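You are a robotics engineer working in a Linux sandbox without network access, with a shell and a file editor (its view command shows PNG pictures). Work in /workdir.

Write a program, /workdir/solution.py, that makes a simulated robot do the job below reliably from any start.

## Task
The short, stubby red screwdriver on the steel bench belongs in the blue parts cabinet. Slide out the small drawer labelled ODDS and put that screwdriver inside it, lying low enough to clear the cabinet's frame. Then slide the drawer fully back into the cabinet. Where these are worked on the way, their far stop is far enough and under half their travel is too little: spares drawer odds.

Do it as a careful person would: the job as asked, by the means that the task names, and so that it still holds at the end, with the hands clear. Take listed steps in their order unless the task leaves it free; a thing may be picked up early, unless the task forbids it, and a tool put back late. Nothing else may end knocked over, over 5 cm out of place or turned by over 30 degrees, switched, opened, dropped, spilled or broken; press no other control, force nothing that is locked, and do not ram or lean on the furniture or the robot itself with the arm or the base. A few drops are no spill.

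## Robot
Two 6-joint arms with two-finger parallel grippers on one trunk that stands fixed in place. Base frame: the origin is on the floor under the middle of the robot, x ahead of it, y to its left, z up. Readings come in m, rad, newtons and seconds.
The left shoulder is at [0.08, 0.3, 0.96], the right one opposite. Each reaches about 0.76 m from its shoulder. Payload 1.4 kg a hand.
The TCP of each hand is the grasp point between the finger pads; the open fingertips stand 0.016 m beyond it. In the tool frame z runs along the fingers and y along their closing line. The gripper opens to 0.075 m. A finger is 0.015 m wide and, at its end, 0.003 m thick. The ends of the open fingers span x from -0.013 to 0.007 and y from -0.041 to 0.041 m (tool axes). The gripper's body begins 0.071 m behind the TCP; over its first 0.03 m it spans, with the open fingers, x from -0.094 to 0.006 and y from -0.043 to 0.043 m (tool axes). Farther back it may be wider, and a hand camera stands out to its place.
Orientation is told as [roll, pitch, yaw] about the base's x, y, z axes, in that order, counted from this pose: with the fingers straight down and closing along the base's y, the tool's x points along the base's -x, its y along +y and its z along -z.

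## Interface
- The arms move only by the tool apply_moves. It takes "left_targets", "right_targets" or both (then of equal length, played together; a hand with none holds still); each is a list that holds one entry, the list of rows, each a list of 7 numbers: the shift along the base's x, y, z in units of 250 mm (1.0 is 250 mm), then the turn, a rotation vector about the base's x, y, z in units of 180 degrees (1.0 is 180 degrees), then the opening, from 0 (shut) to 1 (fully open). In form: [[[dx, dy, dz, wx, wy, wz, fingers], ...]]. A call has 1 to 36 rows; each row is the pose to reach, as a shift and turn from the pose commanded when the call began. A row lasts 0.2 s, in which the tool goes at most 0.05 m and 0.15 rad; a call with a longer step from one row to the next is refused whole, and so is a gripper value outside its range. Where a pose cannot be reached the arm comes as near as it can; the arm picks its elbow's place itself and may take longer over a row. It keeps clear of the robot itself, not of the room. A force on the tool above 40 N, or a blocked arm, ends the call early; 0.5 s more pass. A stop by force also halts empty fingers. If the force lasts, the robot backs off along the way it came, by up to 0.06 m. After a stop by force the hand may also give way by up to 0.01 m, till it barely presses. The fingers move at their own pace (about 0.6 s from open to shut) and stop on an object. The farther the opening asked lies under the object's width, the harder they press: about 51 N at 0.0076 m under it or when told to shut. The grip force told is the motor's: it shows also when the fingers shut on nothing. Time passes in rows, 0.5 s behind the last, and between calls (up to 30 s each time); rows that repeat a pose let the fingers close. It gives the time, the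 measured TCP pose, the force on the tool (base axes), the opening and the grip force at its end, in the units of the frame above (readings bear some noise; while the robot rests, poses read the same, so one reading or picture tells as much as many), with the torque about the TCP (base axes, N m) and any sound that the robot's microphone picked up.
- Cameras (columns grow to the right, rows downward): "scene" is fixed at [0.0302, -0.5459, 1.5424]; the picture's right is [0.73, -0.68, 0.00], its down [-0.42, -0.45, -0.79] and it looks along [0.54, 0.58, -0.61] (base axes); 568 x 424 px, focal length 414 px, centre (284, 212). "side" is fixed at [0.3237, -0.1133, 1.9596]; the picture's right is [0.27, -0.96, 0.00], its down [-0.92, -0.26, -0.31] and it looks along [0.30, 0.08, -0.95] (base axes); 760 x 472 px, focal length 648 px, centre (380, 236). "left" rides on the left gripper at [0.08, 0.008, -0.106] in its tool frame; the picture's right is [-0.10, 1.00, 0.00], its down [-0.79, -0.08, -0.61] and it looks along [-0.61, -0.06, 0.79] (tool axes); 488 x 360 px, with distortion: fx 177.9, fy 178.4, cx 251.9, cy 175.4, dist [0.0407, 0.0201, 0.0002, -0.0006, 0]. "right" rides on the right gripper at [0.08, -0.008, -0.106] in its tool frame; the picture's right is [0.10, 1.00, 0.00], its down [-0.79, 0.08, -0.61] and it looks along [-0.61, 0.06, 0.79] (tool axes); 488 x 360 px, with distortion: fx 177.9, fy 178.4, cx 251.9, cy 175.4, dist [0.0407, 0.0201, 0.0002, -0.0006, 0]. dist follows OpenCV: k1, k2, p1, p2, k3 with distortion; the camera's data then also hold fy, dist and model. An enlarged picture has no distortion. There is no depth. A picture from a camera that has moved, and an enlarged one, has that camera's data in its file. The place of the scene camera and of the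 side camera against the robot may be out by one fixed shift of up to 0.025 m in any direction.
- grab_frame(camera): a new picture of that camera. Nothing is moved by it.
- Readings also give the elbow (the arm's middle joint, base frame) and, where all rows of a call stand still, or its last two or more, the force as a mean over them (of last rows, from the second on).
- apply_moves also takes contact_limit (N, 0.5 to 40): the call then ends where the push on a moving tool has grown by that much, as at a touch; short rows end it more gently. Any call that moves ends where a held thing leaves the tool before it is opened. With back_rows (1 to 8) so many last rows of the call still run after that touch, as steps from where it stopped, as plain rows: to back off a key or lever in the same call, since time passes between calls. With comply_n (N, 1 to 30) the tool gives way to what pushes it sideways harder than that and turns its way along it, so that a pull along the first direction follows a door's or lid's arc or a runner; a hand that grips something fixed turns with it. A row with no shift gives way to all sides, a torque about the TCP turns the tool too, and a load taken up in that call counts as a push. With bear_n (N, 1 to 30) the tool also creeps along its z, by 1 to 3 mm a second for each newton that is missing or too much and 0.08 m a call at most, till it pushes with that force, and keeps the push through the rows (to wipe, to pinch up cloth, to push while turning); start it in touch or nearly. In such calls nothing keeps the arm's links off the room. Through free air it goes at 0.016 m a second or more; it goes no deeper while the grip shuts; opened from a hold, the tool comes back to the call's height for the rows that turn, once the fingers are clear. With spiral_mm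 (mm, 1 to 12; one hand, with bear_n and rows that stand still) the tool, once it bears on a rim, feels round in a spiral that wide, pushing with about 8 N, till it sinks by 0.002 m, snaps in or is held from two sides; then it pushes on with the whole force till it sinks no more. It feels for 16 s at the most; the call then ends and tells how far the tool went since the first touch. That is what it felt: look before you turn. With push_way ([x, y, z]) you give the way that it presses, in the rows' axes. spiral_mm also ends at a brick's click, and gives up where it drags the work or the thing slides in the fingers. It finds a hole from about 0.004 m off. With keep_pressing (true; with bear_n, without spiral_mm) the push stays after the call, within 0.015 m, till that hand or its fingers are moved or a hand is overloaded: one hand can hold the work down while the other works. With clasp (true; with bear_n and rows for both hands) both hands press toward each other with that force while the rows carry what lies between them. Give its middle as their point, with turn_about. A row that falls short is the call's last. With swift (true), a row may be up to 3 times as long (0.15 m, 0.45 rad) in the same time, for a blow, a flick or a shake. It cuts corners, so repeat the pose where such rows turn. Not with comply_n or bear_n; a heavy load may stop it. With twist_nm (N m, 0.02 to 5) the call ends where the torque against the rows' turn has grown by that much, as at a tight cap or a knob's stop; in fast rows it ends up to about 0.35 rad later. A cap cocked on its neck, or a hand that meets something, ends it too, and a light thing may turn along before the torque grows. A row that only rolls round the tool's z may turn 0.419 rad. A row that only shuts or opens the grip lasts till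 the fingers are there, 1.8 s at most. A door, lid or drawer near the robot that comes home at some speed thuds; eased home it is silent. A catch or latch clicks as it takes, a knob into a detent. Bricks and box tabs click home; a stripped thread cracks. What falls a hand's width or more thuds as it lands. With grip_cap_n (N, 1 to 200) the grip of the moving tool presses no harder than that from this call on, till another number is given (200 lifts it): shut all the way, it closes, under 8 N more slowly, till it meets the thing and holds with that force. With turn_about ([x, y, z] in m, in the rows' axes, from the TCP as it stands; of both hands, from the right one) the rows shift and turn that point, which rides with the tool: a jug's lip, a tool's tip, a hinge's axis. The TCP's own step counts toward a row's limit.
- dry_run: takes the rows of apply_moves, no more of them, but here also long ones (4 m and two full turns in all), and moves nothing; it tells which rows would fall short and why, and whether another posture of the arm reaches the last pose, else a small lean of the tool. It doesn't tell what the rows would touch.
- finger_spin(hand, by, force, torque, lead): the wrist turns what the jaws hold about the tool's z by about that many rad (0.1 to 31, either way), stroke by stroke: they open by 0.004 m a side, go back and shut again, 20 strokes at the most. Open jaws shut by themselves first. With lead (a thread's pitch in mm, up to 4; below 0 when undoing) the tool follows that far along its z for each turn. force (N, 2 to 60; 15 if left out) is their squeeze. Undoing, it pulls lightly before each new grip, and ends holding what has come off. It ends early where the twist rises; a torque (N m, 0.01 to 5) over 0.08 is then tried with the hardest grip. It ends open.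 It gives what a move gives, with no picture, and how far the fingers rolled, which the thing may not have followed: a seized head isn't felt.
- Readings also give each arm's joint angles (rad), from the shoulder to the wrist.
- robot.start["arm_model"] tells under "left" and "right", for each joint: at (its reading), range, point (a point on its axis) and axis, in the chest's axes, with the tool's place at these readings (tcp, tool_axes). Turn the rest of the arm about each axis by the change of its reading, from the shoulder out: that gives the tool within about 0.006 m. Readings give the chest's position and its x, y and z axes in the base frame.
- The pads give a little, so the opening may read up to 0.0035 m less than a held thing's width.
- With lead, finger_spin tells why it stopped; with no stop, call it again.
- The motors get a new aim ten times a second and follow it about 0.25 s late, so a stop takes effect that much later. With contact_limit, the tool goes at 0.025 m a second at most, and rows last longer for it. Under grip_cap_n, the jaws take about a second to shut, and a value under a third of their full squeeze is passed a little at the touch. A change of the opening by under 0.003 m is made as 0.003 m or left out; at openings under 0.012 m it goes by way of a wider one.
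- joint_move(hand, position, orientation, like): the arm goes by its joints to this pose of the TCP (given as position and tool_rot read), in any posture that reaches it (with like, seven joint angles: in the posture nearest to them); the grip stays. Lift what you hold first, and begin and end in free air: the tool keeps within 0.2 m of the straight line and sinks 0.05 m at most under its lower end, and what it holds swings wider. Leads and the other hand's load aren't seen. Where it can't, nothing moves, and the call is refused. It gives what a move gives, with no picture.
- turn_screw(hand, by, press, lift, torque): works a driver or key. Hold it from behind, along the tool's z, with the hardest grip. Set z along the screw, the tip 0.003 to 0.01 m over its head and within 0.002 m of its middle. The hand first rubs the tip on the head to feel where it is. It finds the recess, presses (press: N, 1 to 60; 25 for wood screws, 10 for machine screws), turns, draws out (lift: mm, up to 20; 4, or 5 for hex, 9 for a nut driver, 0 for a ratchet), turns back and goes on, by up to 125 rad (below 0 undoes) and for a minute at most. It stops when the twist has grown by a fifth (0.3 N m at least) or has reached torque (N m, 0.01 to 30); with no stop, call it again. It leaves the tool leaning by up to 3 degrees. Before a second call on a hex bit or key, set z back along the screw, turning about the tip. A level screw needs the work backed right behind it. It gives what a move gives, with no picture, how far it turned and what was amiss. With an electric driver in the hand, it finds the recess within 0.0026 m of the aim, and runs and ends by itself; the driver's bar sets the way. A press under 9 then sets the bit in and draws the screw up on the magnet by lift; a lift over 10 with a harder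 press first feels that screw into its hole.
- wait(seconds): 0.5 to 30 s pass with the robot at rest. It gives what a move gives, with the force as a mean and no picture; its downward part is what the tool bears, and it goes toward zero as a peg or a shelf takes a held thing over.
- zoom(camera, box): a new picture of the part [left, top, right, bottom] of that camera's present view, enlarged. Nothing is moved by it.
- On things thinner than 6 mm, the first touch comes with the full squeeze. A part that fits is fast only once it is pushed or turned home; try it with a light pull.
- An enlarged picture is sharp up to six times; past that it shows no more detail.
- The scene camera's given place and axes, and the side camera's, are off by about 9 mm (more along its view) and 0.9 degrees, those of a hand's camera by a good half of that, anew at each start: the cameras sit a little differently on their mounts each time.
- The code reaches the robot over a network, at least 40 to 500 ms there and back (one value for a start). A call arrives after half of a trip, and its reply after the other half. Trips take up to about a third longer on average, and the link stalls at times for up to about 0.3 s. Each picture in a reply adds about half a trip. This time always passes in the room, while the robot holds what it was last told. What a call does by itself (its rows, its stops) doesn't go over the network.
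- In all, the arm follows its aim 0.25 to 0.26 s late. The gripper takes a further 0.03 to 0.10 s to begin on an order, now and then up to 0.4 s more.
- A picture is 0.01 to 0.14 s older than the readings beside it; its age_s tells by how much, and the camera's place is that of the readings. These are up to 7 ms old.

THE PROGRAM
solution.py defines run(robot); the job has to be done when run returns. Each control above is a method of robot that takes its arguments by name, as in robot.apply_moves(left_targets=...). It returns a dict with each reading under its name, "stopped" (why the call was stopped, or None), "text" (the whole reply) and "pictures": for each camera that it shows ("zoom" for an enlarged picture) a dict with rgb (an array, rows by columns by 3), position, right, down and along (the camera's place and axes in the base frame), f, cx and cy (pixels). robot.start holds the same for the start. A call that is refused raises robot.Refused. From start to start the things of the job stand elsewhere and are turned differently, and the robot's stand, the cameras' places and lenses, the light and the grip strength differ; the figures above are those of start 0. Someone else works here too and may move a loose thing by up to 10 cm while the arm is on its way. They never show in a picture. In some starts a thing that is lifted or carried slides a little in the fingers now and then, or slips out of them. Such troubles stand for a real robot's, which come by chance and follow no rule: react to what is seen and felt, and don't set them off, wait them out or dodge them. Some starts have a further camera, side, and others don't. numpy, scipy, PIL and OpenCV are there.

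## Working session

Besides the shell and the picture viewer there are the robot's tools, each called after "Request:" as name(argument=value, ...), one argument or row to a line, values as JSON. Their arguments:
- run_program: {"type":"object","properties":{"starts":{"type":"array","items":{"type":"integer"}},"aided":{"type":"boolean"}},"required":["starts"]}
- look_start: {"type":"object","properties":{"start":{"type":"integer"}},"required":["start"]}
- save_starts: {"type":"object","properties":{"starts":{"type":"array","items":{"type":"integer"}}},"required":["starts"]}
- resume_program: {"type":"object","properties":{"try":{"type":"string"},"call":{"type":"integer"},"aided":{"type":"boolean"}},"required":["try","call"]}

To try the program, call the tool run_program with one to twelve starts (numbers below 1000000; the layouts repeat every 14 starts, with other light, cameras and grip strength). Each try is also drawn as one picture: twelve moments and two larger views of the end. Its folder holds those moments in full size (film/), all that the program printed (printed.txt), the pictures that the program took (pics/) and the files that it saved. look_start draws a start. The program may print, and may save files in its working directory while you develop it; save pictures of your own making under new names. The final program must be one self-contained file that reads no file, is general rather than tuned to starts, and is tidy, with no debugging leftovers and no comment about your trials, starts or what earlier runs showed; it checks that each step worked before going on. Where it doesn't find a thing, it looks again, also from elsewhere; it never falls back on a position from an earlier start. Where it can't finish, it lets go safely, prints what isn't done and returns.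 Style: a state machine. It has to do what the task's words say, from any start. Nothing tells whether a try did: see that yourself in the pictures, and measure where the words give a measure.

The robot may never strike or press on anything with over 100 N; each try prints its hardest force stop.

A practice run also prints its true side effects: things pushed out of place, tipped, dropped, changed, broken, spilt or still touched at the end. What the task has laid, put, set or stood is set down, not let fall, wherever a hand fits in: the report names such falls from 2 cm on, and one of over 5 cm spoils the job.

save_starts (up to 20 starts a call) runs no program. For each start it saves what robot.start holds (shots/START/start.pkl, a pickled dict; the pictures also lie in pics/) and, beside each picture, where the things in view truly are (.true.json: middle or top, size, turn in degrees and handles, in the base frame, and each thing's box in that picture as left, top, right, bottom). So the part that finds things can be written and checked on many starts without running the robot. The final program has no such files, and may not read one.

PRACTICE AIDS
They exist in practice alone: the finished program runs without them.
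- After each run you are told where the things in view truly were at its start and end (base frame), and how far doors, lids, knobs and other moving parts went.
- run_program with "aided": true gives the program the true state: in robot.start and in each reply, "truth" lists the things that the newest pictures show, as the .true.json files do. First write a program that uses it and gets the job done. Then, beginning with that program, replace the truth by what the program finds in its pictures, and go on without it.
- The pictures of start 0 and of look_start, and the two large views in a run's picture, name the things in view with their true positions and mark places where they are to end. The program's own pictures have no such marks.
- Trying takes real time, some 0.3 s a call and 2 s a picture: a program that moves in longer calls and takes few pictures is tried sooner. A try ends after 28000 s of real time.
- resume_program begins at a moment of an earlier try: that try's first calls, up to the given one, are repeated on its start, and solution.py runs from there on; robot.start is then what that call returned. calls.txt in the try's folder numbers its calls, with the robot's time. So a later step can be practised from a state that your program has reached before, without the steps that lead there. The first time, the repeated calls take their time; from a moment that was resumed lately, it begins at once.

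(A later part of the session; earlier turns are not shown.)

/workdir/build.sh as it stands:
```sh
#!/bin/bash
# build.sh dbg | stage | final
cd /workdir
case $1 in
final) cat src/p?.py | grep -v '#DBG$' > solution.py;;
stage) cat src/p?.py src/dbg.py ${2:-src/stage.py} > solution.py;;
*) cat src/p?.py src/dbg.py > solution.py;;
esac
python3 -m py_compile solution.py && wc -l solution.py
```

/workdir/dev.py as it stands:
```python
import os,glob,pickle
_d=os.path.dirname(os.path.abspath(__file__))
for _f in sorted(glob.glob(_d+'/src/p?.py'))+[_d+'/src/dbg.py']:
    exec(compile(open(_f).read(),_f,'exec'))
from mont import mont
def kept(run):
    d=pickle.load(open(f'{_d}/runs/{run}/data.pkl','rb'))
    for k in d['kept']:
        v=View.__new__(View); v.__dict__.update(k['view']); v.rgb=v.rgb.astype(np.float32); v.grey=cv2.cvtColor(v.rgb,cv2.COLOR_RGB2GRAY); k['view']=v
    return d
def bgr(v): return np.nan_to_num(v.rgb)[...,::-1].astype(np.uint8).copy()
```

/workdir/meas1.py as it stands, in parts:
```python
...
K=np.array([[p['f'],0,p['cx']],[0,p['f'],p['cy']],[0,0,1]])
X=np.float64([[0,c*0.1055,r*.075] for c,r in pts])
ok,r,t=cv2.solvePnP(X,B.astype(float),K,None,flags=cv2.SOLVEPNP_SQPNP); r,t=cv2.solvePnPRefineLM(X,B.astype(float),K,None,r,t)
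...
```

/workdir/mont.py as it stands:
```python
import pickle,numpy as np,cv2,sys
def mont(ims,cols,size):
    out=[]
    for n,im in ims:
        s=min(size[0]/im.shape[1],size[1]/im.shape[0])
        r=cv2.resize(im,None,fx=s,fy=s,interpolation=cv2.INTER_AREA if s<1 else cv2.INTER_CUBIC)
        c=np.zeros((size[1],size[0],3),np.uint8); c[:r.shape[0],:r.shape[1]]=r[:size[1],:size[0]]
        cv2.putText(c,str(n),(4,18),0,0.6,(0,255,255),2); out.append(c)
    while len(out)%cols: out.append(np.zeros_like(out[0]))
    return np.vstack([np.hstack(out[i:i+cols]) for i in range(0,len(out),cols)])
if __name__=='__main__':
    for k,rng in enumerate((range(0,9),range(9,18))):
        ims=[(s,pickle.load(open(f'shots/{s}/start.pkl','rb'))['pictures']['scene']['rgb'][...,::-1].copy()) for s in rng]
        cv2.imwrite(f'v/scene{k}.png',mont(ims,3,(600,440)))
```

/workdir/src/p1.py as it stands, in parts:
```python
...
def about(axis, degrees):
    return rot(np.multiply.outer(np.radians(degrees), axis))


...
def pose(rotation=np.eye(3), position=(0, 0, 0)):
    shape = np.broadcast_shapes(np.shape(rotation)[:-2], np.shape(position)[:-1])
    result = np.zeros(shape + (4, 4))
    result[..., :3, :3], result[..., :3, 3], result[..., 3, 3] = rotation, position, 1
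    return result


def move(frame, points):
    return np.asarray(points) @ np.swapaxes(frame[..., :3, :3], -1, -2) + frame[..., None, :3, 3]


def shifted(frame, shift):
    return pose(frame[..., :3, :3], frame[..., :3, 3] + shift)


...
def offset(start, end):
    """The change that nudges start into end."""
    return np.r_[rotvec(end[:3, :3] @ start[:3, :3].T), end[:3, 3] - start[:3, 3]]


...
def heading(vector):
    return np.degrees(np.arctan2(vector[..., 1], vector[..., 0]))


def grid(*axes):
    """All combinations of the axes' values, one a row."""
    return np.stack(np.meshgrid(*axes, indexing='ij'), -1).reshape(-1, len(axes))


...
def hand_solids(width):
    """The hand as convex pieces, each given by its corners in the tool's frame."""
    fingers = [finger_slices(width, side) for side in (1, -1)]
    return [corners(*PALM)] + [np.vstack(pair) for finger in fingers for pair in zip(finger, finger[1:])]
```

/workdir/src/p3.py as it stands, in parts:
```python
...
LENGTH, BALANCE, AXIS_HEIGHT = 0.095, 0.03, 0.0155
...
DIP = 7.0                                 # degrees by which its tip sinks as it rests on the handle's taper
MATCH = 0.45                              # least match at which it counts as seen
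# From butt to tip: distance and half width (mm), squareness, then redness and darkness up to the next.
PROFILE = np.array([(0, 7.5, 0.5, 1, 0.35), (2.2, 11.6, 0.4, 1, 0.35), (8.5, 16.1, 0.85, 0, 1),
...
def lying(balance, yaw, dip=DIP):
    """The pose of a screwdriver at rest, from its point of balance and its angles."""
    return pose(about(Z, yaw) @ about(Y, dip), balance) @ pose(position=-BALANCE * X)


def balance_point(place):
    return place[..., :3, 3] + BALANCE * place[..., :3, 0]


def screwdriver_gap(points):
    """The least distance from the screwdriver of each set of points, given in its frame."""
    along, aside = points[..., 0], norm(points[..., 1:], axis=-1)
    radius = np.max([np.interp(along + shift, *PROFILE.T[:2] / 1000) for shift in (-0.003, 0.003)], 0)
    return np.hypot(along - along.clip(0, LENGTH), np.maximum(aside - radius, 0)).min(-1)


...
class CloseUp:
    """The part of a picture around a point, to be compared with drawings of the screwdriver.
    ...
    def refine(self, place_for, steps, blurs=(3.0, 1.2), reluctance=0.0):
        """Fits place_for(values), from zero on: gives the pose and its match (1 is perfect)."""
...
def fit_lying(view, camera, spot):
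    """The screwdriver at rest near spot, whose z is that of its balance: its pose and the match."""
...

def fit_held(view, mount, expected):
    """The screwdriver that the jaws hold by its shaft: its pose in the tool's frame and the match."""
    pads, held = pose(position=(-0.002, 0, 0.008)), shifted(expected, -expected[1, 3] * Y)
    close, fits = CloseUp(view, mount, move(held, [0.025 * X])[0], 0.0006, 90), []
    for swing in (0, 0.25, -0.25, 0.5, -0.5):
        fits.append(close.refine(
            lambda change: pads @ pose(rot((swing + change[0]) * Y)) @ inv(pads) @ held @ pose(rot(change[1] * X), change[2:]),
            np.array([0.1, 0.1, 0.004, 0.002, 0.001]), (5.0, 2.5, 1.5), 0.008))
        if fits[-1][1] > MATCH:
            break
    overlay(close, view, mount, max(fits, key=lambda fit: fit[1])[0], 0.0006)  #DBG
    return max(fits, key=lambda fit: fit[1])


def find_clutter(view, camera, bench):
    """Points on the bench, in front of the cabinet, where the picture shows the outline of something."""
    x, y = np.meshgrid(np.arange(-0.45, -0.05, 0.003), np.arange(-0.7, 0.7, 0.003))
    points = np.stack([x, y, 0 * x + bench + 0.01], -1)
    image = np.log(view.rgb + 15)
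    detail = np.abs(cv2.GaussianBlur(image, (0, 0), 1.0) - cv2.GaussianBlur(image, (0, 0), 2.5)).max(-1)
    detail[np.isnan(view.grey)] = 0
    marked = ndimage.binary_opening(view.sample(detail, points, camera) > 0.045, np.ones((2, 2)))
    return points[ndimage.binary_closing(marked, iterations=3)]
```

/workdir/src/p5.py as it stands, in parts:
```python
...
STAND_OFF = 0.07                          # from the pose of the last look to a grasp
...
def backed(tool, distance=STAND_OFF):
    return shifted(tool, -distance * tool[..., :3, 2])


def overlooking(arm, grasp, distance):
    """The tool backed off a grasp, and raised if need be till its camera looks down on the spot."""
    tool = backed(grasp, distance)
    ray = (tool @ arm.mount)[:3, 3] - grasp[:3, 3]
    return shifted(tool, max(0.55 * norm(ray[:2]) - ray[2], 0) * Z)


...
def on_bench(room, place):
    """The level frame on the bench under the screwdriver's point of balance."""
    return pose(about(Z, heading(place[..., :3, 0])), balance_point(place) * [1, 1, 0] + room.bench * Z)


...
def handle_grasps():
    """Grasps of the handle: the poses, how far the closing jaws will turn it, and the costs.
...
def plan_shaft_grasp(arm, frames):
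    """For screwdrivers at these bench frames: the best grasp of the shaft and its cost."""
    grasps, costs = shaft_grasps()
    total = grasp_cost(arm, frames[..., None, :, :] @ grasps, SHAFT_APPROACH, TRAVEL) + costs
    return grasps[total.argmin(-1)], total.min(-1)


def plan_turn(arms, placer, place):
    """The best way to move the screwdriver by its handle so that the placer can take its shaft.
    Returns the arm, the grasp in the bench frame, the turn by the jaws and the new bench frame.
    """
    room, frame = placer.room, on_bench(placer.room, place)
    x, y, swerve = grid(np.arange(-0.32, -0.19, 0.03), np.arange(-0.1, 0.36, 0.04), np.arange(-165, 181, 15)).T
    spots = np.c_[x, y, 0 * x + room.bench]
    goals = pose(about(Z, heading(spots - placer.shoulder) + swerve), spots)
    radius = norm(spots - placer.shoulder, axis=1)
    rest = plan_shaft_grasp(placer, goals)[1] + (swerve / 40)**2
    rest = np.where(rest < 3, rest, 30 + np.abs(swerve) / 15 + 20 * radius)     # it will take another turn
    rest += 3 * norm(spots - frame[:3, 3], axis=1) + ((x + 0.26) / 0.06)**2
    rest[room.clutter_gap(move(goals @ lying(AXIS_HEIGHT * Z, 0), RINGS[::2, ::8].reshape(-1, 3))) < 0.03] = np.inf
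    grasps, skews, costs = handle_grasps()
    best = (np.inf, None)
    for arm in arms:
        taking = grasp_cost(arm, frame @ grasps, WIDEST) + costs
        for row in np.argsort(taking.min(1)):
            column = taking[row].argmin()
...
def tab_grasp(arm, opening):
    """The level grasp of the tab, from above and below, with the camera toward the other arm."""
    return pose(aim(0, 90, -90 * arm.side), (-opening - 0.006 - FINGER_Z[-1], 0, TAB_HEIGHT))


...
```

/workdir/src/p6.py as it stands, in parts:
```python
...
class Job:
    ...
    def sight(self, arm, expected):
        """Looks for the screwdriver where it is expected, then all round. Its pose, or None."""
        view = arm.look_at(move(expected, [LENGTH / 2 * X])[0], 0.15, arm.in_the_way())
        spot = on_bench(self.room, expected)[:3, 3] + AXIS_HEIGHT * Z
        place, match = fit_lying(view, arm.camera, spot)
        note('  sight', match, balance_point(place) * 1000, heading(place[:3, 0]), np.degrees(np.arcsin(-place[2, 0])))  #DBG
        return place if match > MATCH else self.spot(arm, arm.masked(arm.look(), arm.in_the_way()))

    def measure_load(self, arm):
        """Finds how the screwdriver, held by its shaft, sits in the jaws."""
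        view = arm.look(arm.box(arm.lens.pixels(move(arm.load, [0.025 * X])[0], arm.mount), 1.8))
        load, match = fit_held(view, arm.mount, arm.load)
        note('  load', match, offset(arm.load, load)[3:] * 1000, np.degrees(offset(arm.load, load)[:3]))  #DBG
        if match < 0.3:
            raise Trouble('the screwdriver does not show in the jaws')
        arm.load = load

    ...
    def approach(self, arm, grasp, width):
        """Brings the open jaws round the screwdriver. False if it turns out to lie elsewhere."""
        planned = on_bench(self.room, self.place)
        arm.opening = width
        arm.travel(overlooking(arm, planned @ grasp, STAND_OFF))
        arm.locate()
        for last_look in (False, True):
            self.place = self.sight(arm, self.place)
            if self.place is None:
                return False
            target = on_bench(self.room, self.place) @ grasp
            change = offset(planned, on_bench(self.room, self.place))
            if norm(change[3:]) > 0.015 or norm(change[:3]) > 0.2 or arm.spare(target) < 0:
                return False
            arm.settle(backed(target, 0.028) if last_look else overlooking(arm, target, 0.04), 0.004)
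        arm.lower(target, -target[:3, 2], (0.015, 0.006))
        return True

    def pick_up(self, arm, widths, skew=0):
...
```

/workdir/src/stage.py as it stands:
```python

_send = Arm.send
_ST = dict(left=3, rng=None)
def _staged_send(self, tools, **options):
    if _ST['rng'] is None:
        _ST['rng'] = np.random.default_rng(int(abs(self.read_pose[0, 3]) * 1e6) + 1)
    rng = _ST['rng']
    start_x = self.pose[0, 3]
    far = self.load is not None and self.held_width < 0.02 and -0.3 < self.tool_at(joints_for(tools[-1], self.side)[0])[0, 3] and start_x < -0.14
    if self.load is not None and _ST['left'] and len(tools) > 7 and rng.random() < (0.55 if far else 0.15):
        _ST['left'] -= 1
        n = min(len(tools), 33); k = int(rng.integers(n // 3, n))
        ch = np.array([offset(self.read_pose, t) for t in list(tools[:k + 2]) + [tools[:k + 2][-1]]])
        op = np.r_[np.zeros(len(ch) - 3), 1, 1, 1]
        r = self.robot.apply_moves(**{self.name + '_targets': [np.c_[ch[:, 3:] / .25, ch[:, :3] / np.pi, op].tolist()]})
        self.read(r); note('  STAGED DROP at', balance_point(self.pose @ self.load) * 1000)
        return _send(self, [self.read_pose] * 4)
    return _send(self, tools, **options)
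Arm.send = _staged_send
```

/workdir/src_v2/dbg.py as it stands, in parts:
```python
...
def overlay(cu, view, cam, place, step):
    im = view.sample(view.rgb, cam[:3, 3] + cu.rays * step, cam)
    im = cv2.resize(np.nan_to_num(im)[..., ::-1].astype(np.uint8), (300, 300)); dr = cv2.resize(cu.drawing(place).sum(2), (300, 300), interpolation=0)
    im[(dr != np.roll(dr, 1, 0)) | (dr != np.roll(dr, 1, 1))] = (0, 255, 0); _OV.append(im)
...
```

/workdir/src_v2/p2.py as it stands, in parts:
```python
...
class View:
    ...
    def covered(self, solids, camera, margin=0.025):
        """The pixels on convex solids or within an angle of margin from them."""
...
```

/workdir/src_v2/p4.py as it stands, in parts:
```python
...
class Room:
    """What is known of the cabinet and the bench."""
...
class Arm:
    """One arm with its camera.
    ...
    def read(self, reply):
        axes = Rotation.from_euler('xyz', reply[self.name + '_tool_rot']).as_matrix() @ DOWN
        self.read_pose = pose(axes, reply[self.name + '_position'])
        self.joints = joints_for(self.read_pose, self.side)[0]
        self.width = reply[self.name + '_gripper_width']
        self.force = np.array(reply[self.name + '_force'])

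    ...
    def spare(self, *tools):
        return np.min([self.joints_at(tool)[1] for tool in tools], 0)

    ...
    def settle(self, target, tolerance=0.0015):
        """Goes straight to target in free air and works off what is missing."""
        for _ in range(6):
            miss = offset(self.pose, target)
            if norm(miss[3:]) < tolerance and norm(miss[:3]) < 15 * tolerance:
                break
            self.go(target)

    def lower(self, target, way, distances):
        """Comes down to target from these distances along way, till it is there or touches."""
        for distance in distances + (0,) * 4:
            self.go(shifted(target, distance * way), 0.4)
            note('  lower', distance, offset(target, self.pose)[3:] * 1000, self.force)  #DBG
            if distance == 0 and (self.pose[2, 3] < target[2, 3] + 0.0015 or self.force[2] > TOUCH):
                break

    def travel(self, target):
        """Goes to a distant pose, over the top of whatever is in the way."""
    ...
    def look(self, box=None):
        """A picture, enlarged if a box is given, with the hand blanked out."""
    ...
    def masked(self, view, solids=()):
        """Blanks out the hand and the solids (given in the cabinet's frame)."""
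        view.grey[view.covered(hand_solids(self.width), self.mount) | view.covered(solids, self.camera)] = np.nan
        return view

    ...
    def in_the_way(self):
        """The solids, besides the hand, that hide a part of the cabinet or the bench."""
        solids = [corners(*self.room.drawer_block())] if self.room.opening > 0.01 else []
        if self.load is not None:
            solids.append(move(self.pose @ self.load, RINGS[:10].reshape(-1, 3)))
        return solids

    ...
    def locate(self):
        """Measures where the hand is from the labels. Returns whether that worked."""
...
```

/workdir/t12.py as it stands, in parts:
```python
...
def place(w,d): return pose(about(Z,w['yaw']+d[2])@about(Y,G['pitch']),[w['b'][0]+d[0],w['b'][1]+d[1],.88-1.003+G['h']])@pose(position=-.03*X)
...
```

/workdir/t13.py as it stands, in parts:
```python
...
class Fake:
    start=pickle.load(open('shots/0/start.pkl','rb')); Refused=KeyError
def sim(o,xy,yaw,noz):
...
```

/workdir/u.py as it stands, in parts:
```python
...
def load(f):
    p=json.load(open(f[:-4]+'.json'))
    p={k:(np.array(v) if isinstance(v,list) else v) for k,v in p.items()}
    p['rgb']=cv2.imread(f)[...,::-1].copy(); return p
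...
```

View /workdir/v/a.png

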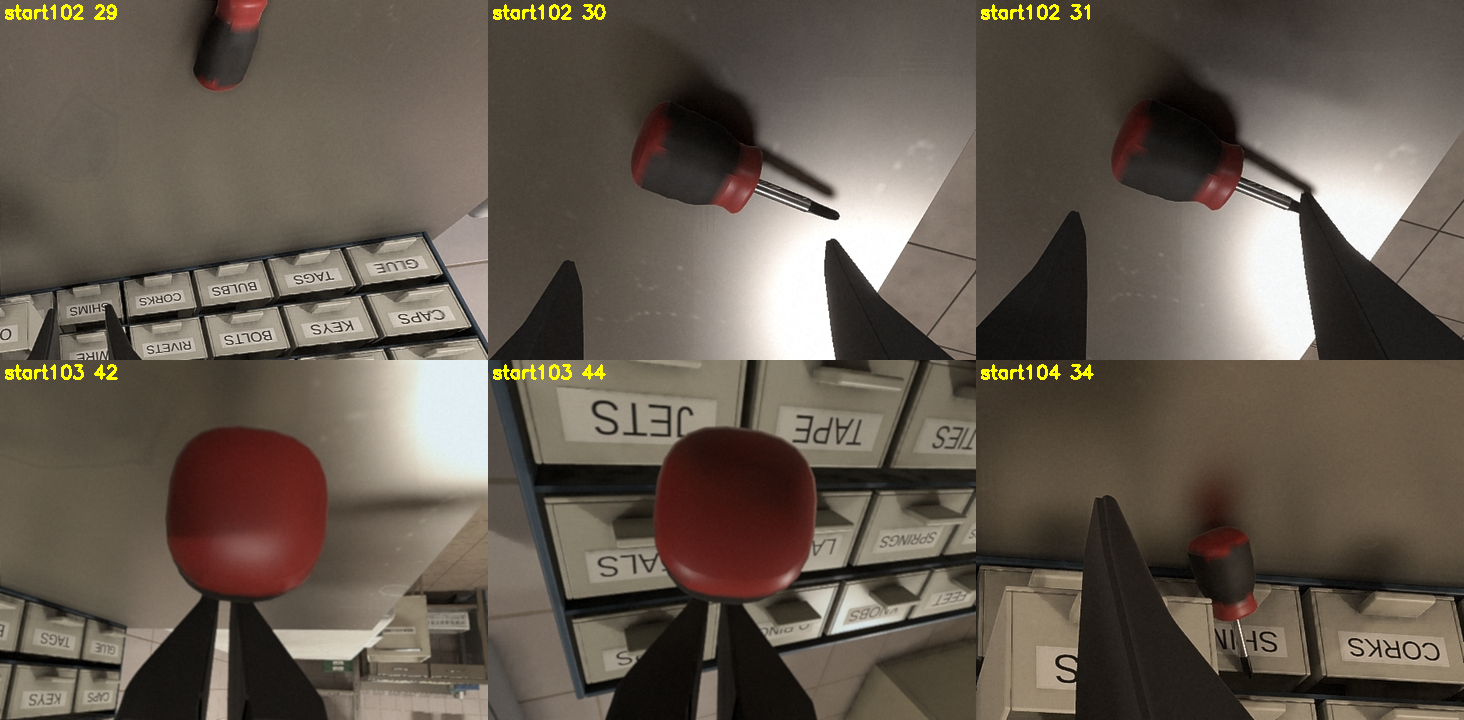

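```bash
cd /workdir && cat > t20.py <<'E'
from dev import *
import dev
for run,ids,spot in (('010_start102',(29,30,31,38),(-.3225,.248,-.1075)),('010_start103',(30,31,32,33,34,35,36),None),('009_start17',(18,),(-.2935,.06,-.1075))):
    K=kept(run)['kept']; L=open(f'runs/{run}/log.txt').read()
    import re
    for i,m,x,y in re.findall(r'pic (\d+)\n  (?:sight|spot) ([\d.]+) \[ *([\d.-]+) +([\d.-]+)',L)[:9]:
        k=K[int(i)]; v=k['view']; cam=k['camera']; v.grey[v.covered(hand_solids(k['width']),k['mount'])]=np.nan
        sp=np.array([float(x)/1000,float(y)/1000,-.1075]); p,m0=fit_lying(v,cam,sp)
        b,yaw=balance_point(p),heading(p[:3,0]); cu=CloseUp(v,cam,move(p,[.04*X])[0],.0007,90)
        p2,m2=cu.refine(lambda c: lying(b+[*c[:2],.0013],yaw+c[2],np.clip(DIP-c[3],-1,DIP+3))@pose(about(X,90)),np.array([.003,.003,6,4]))
        print(run,i,round(m0,2),round(m2,2),(balance_point(p2)-b)*1000,round(heading(p2[:3,0])-yaw,1), round(np.degrees(np.arcsin(-p2[2,0])),1))
E
python3 t20.py
```

```text
010_start102 7 0.77 0.69 [-2.3 -0.4  1.3] 0.0 5.6
010_start102 14 0.62 0.61 [-2.3 -2.5  1.3] 0.3 6.7
010_start102 16 0.71 0.65 [-3.4  1.2  1.3] 1.7 7.6
010_start102 17 0.7 0.64 [-3.5  1.5  1.3] 1.2 7.6
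010_start102 19 0.68 0.63 [-3.3  0.8  1.3] -0.2 6.6
010_start102 24 0.72 0.66 [-2.4  0.7  1.3] -0.3 6.8
010_start102 25 0.71 0.64 [-2.5  1.   1.3] 0.0 7.1
010_start102 29 0.61 0.58 [-0.8 -0.3  1.3] 0.2 6.3
010_start102 30 0.45 0.45 [ 0.5 -0.5  1.3] -0.6 8.4
010_start103 6 0.59 0.56 [-1.1  0.9  1.3] -0.1 6.6
010_start103 13 0.68 0.69 [-1.1 -1.   1.3] -0.2 4.6
010_start103 15 0.71 0.64 [-0.4  3.5  1.3] -0.0 7.4
010_start103 16 0.68 0.61 [-0.1  4.   1.3] 0.2 7.3
010_start103 18 0.73 0.66 [-3.6 -0.2  1.3] -0.2 7.2
010_start103 23 0.75 0.68 [-1.9  0.3  1.3] 0.2 7.3
010_start103 24 0.73 0.66 [-2.2  0.3  1.3] -0.1 7.6
010_start103 28 0.64 0.62 [-1.9 -0.4  1.3] 1.5 6.1
010_start103 33 0.62 0.65 [-2.   1.5  1.3] 0.4 7.3
009_start17 6 0.58 0.58 [-1.9  1.6  1.3] 2.1 5.0
009_start17 13 0.71 0.66 [-2.1 -0.7  1.3] -0.0 6.2
009_start17 15 0.65 0.54 [-6.3 -5.7  1.3] -1.3 8.1
009_start17 16 0.65 0.52 [-6.6 -4.6  1.3] 0.5 7.5
009_start17 18 0.46 0.4 [-4.5 -1.9  1.3] 1.1 2.8
009_start17 20 0.46 0.28 [-5.8 -2.9  1.3] 0.6 10.0
009_start17 25 0.73 0.67 [-2.2 -1.4  1.3] 0.6 7.3
009_start17 26 0.65 0.57 [-2.8 -1.7  1.3] 0.2 5.5
```

```bash
cd /workdir && python3 - <<'E'
p=open('src/p3.py').read()
p=p.replace("MATCH = 0.45                              # least match at which it counts as seen\n","MATCH, FAINT_MATCH = 0.45, 0.28           # least match at which it counts as seen: anywhere, and where expected\n")
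old=p[p.index("def fit_held"):p.index("def find_clutter")]
new='''def fit_held(view, mount, expected):
    """The screwdriver that the jaws hold by its shaft: its pose in the tool's frame and the match."""
    pads = pose(position=(-0.002, 0, 0.008))
    held = inv(pads) @ shifted(expected, -expected[1, 3] * Y)
    close, fits = CloseUp(view, mount, move(pads @ held, [0.025 * X])[0], 0.0006, 90), []
    for swing, roll in itertools.product((0, 15, -15, 30, -30), (0, 90)):
        def place_for(change):
            return pads @ pose(about(Y, swing + change[0])) @ held @ pose(about(X, roll + change[1]), change[2:])

        fits.append(close.refine(place_for, np.array([6, 6, 0.004, 0.002, 0.001]), (5.0, 2.5, 1.5), 0.008))
        if fits[-1][1] > MATCH + 0.05:
            break
    overlay(close, view, mount, max(fits, key=lambda fit: fit[1])[0], 0.0006)  #DBG
    return max(fits, key=lambda fit: fit[1])


'''
p=p.replace(old,new)
open('src/p3.py','w').write(p)
p=open('src/p6.py').read()
p=p.replace("        if match < 0.3:\n","        if match < FAINT_MATCH:\n")
p=p.replace('''        return place if match > MATCH else self.spot(arm, arm.masked(arm.look(), arm.in_the_way()))
''','''        if match > (FAINT_MATCH if alike(place, expected) else MATCH):
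            return place
        return self.spot(arm, arm.masked(arm.look(), arm.in_the_way()))
''')
p=p.replace('''        planned = on_bench(self.room, self.place)
        arm.opening = width
        arm.travel(overlooking(arm, planned @ grasp, STAND_OFF))
        arm.locate()
        for last_look in (False, True):
            self.place = self.sight(arm, self.place)
            if self.place is None:
                return False
            target = on_bench(self.room, self.place) @ grasp
            change = offset(planned, on_bench(self.room, self.place))
            if norm(change[3:]) > 0.015 or norm(change[:3]) > 0.2 or arm.spare(target) < 0:
                return False
            arm.settle(backed(target, 0.028) if last_look else overlooking(arm, target, 0.04), 0.004)
        arm.lower(target, -target[:3, 2], (0.015, 0.006))
        return True
''','''        planned, target = self.place, on_bench(self.room, self.place) @ grasp
        arm.opening = width
        arm.travel(overlooking(arm, target, STAND_OFF))
        arm.locate()
        for distance in (STAND_OFF, 0.04):
            arm.settle(overlooking(arm, target, distance), distance / 6)
            self.place = self.sight(arm, self.place)
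            if self.place is None or not alike(self.place, planned):
                return False
            target = on_bench(self.room, self.place) @ grasp
        if arm.spare(target) < 0:
            return False
        arm.settle(backed(target, 0.028), 0.004)
        arm.lower(target, -target[:3, 2], (0.015, 0.006))
        return True
''')
open('src/p6.py','w').write(p)
p=open('src/p3.py').read()
p=p.replace('''def screwdriver_gap''','''def alike(place, other):
    """Whether two poses of the screwdriver are the same but for errors of measuring."""
    turn = (heading(place[:3, 0]) - heading(other[:3, 0]) + 180) % 360 - 180
    return norm((balance_point(place) - balance_point(other))[:2]) < 0.016 and abs(turn) < 14


def screwdriver_gap''')
open('src/p3.py','w').write(p)
p=open('src/p5.py').read()
p=p.replace("rest = np.where(rest < 3, rest, 30 + np.abs(swerve) / 15 + 20 * radius)     # it will take another turn",
"rest = np.where(rest < 3, rest, 8 + np.abs(swerve) / 12 + 30 * np.abs(radius - 0.5))    # it takes another turn")
open('src/p5.py','w').write(p)
E
cat > t21.py <<'E'
from dev import *
import dev,time,sys,collections; dev.note=lambda *a:None
from multiprocessing import Pool
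class Fake:
    start=pickle.load(open('shots/0/start.pkl','rb')); Refused=KeyError
HG=handle_grasps(); dev.handle_grasps=lambda:HG
def sim(a):
    o,xy,yaw=a; o=np.array(o); room=Room(); room.cells=grid(range(6),range(-1,4)); arms=[Arm(Fake,n,room) for n in('left','right')]
    for a in arms: a.errors[6:9]=-o
    room.clutter=np.array([-.251,-.037,-.113])+grid((-.01,0,.01),(-.01,0,.01),[0])
    placer=max(arms,key=lambda a:a.spare(tab_grasp(a,0))); pl=lying(np.array([*xy,-.1075]),yaw); out=[]
    for n in range(5):
        if plan_shaft_grasp(placer,on_bench(room,pl))[1]<=4: return out
        p=plan_turn(arms,placer,pl)
        if p is None: return out+['NONE']
        arm,g,sk,goal=p; out.append((arm.name[0],round(np.degrees(np.arccos(-g[2,2]))),int(sk),tuple((goal[:2,3]*1000).round()),round(heading(goal[:3,0]))))
        pl=lying(goal[:3,3]+AXIS_HEIGHT*Z,heading(goal[:3,0]))
    return out+['LOOP']
A0,A,B,C=[.751,-.183,1.003],[.751,.018,1.003],[.801,-.133,1.003],[.801,-.083,1.003]
rng=np.random.default_rng(0)
cases=[([A0,A,B,C][rng.integers(4)],(round(rng.uniform(-.39,-.08),3),round(rng.uniform(-.15,.42),3)),int(rng.integers(-180,180))) for _ in range(400)]
cases=[c for c in cases if np.hypot(c[1][0]+.251,c[1][1]+.037)>.06]
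R=Pool(os.cpu_count()).map(sim,cases)
print(collections.Counter(r[-1] if r and isinstance(r[-1],str) else len(r) for r in R))
print('max skew',sorted(collections.Counter(max([abs(t[2]) for t in r if not isinstance(t,str)] or [0]) for r in R).items()))
for c,r in zip(cases,R):
    if len(r)>2 or 'LOOP' in r or 'NONE' in r: print(c[0][:2],c[1],c[2],str(r).replace('np.float64','')[:200])
E
nproc; time OMP_NUM_THREADS=1 OPENBLAS_NUM_THREADS=1 python3 t21.py
```

```text
2
Counter({1: 288, 0: 56, 2: 24, 'NONE': 6})
max skew [(0, 234), (12, 75), (24, 33), (36, 20), (48, 9), (60, 3)]
[0.801, -0.083] (-0.098, 0.058) -109 ['NONE']
[0.801, -0.083] (-0.104, 0.002) 108 ['NONE']
[0.801, -0.133] (-0.086, 0.177) 77 ['NONE']
[0.801, -0.133] (-0.084, 0.087) -29 ['NONE']
[0.801, -0.083] (-0.091, 0.148) -164 ['NONE']
[0.801, -0.133] (-0.084, 0.25) 69 ['NONE']
real	0m19.818s
user	0m35.661s
sys	0m1.451s
```

```bash
cd /workdir && ./build.sh dbg && rm -rf src_v3 && cp -r src src_v3
```

```text
1517 solution.py
```

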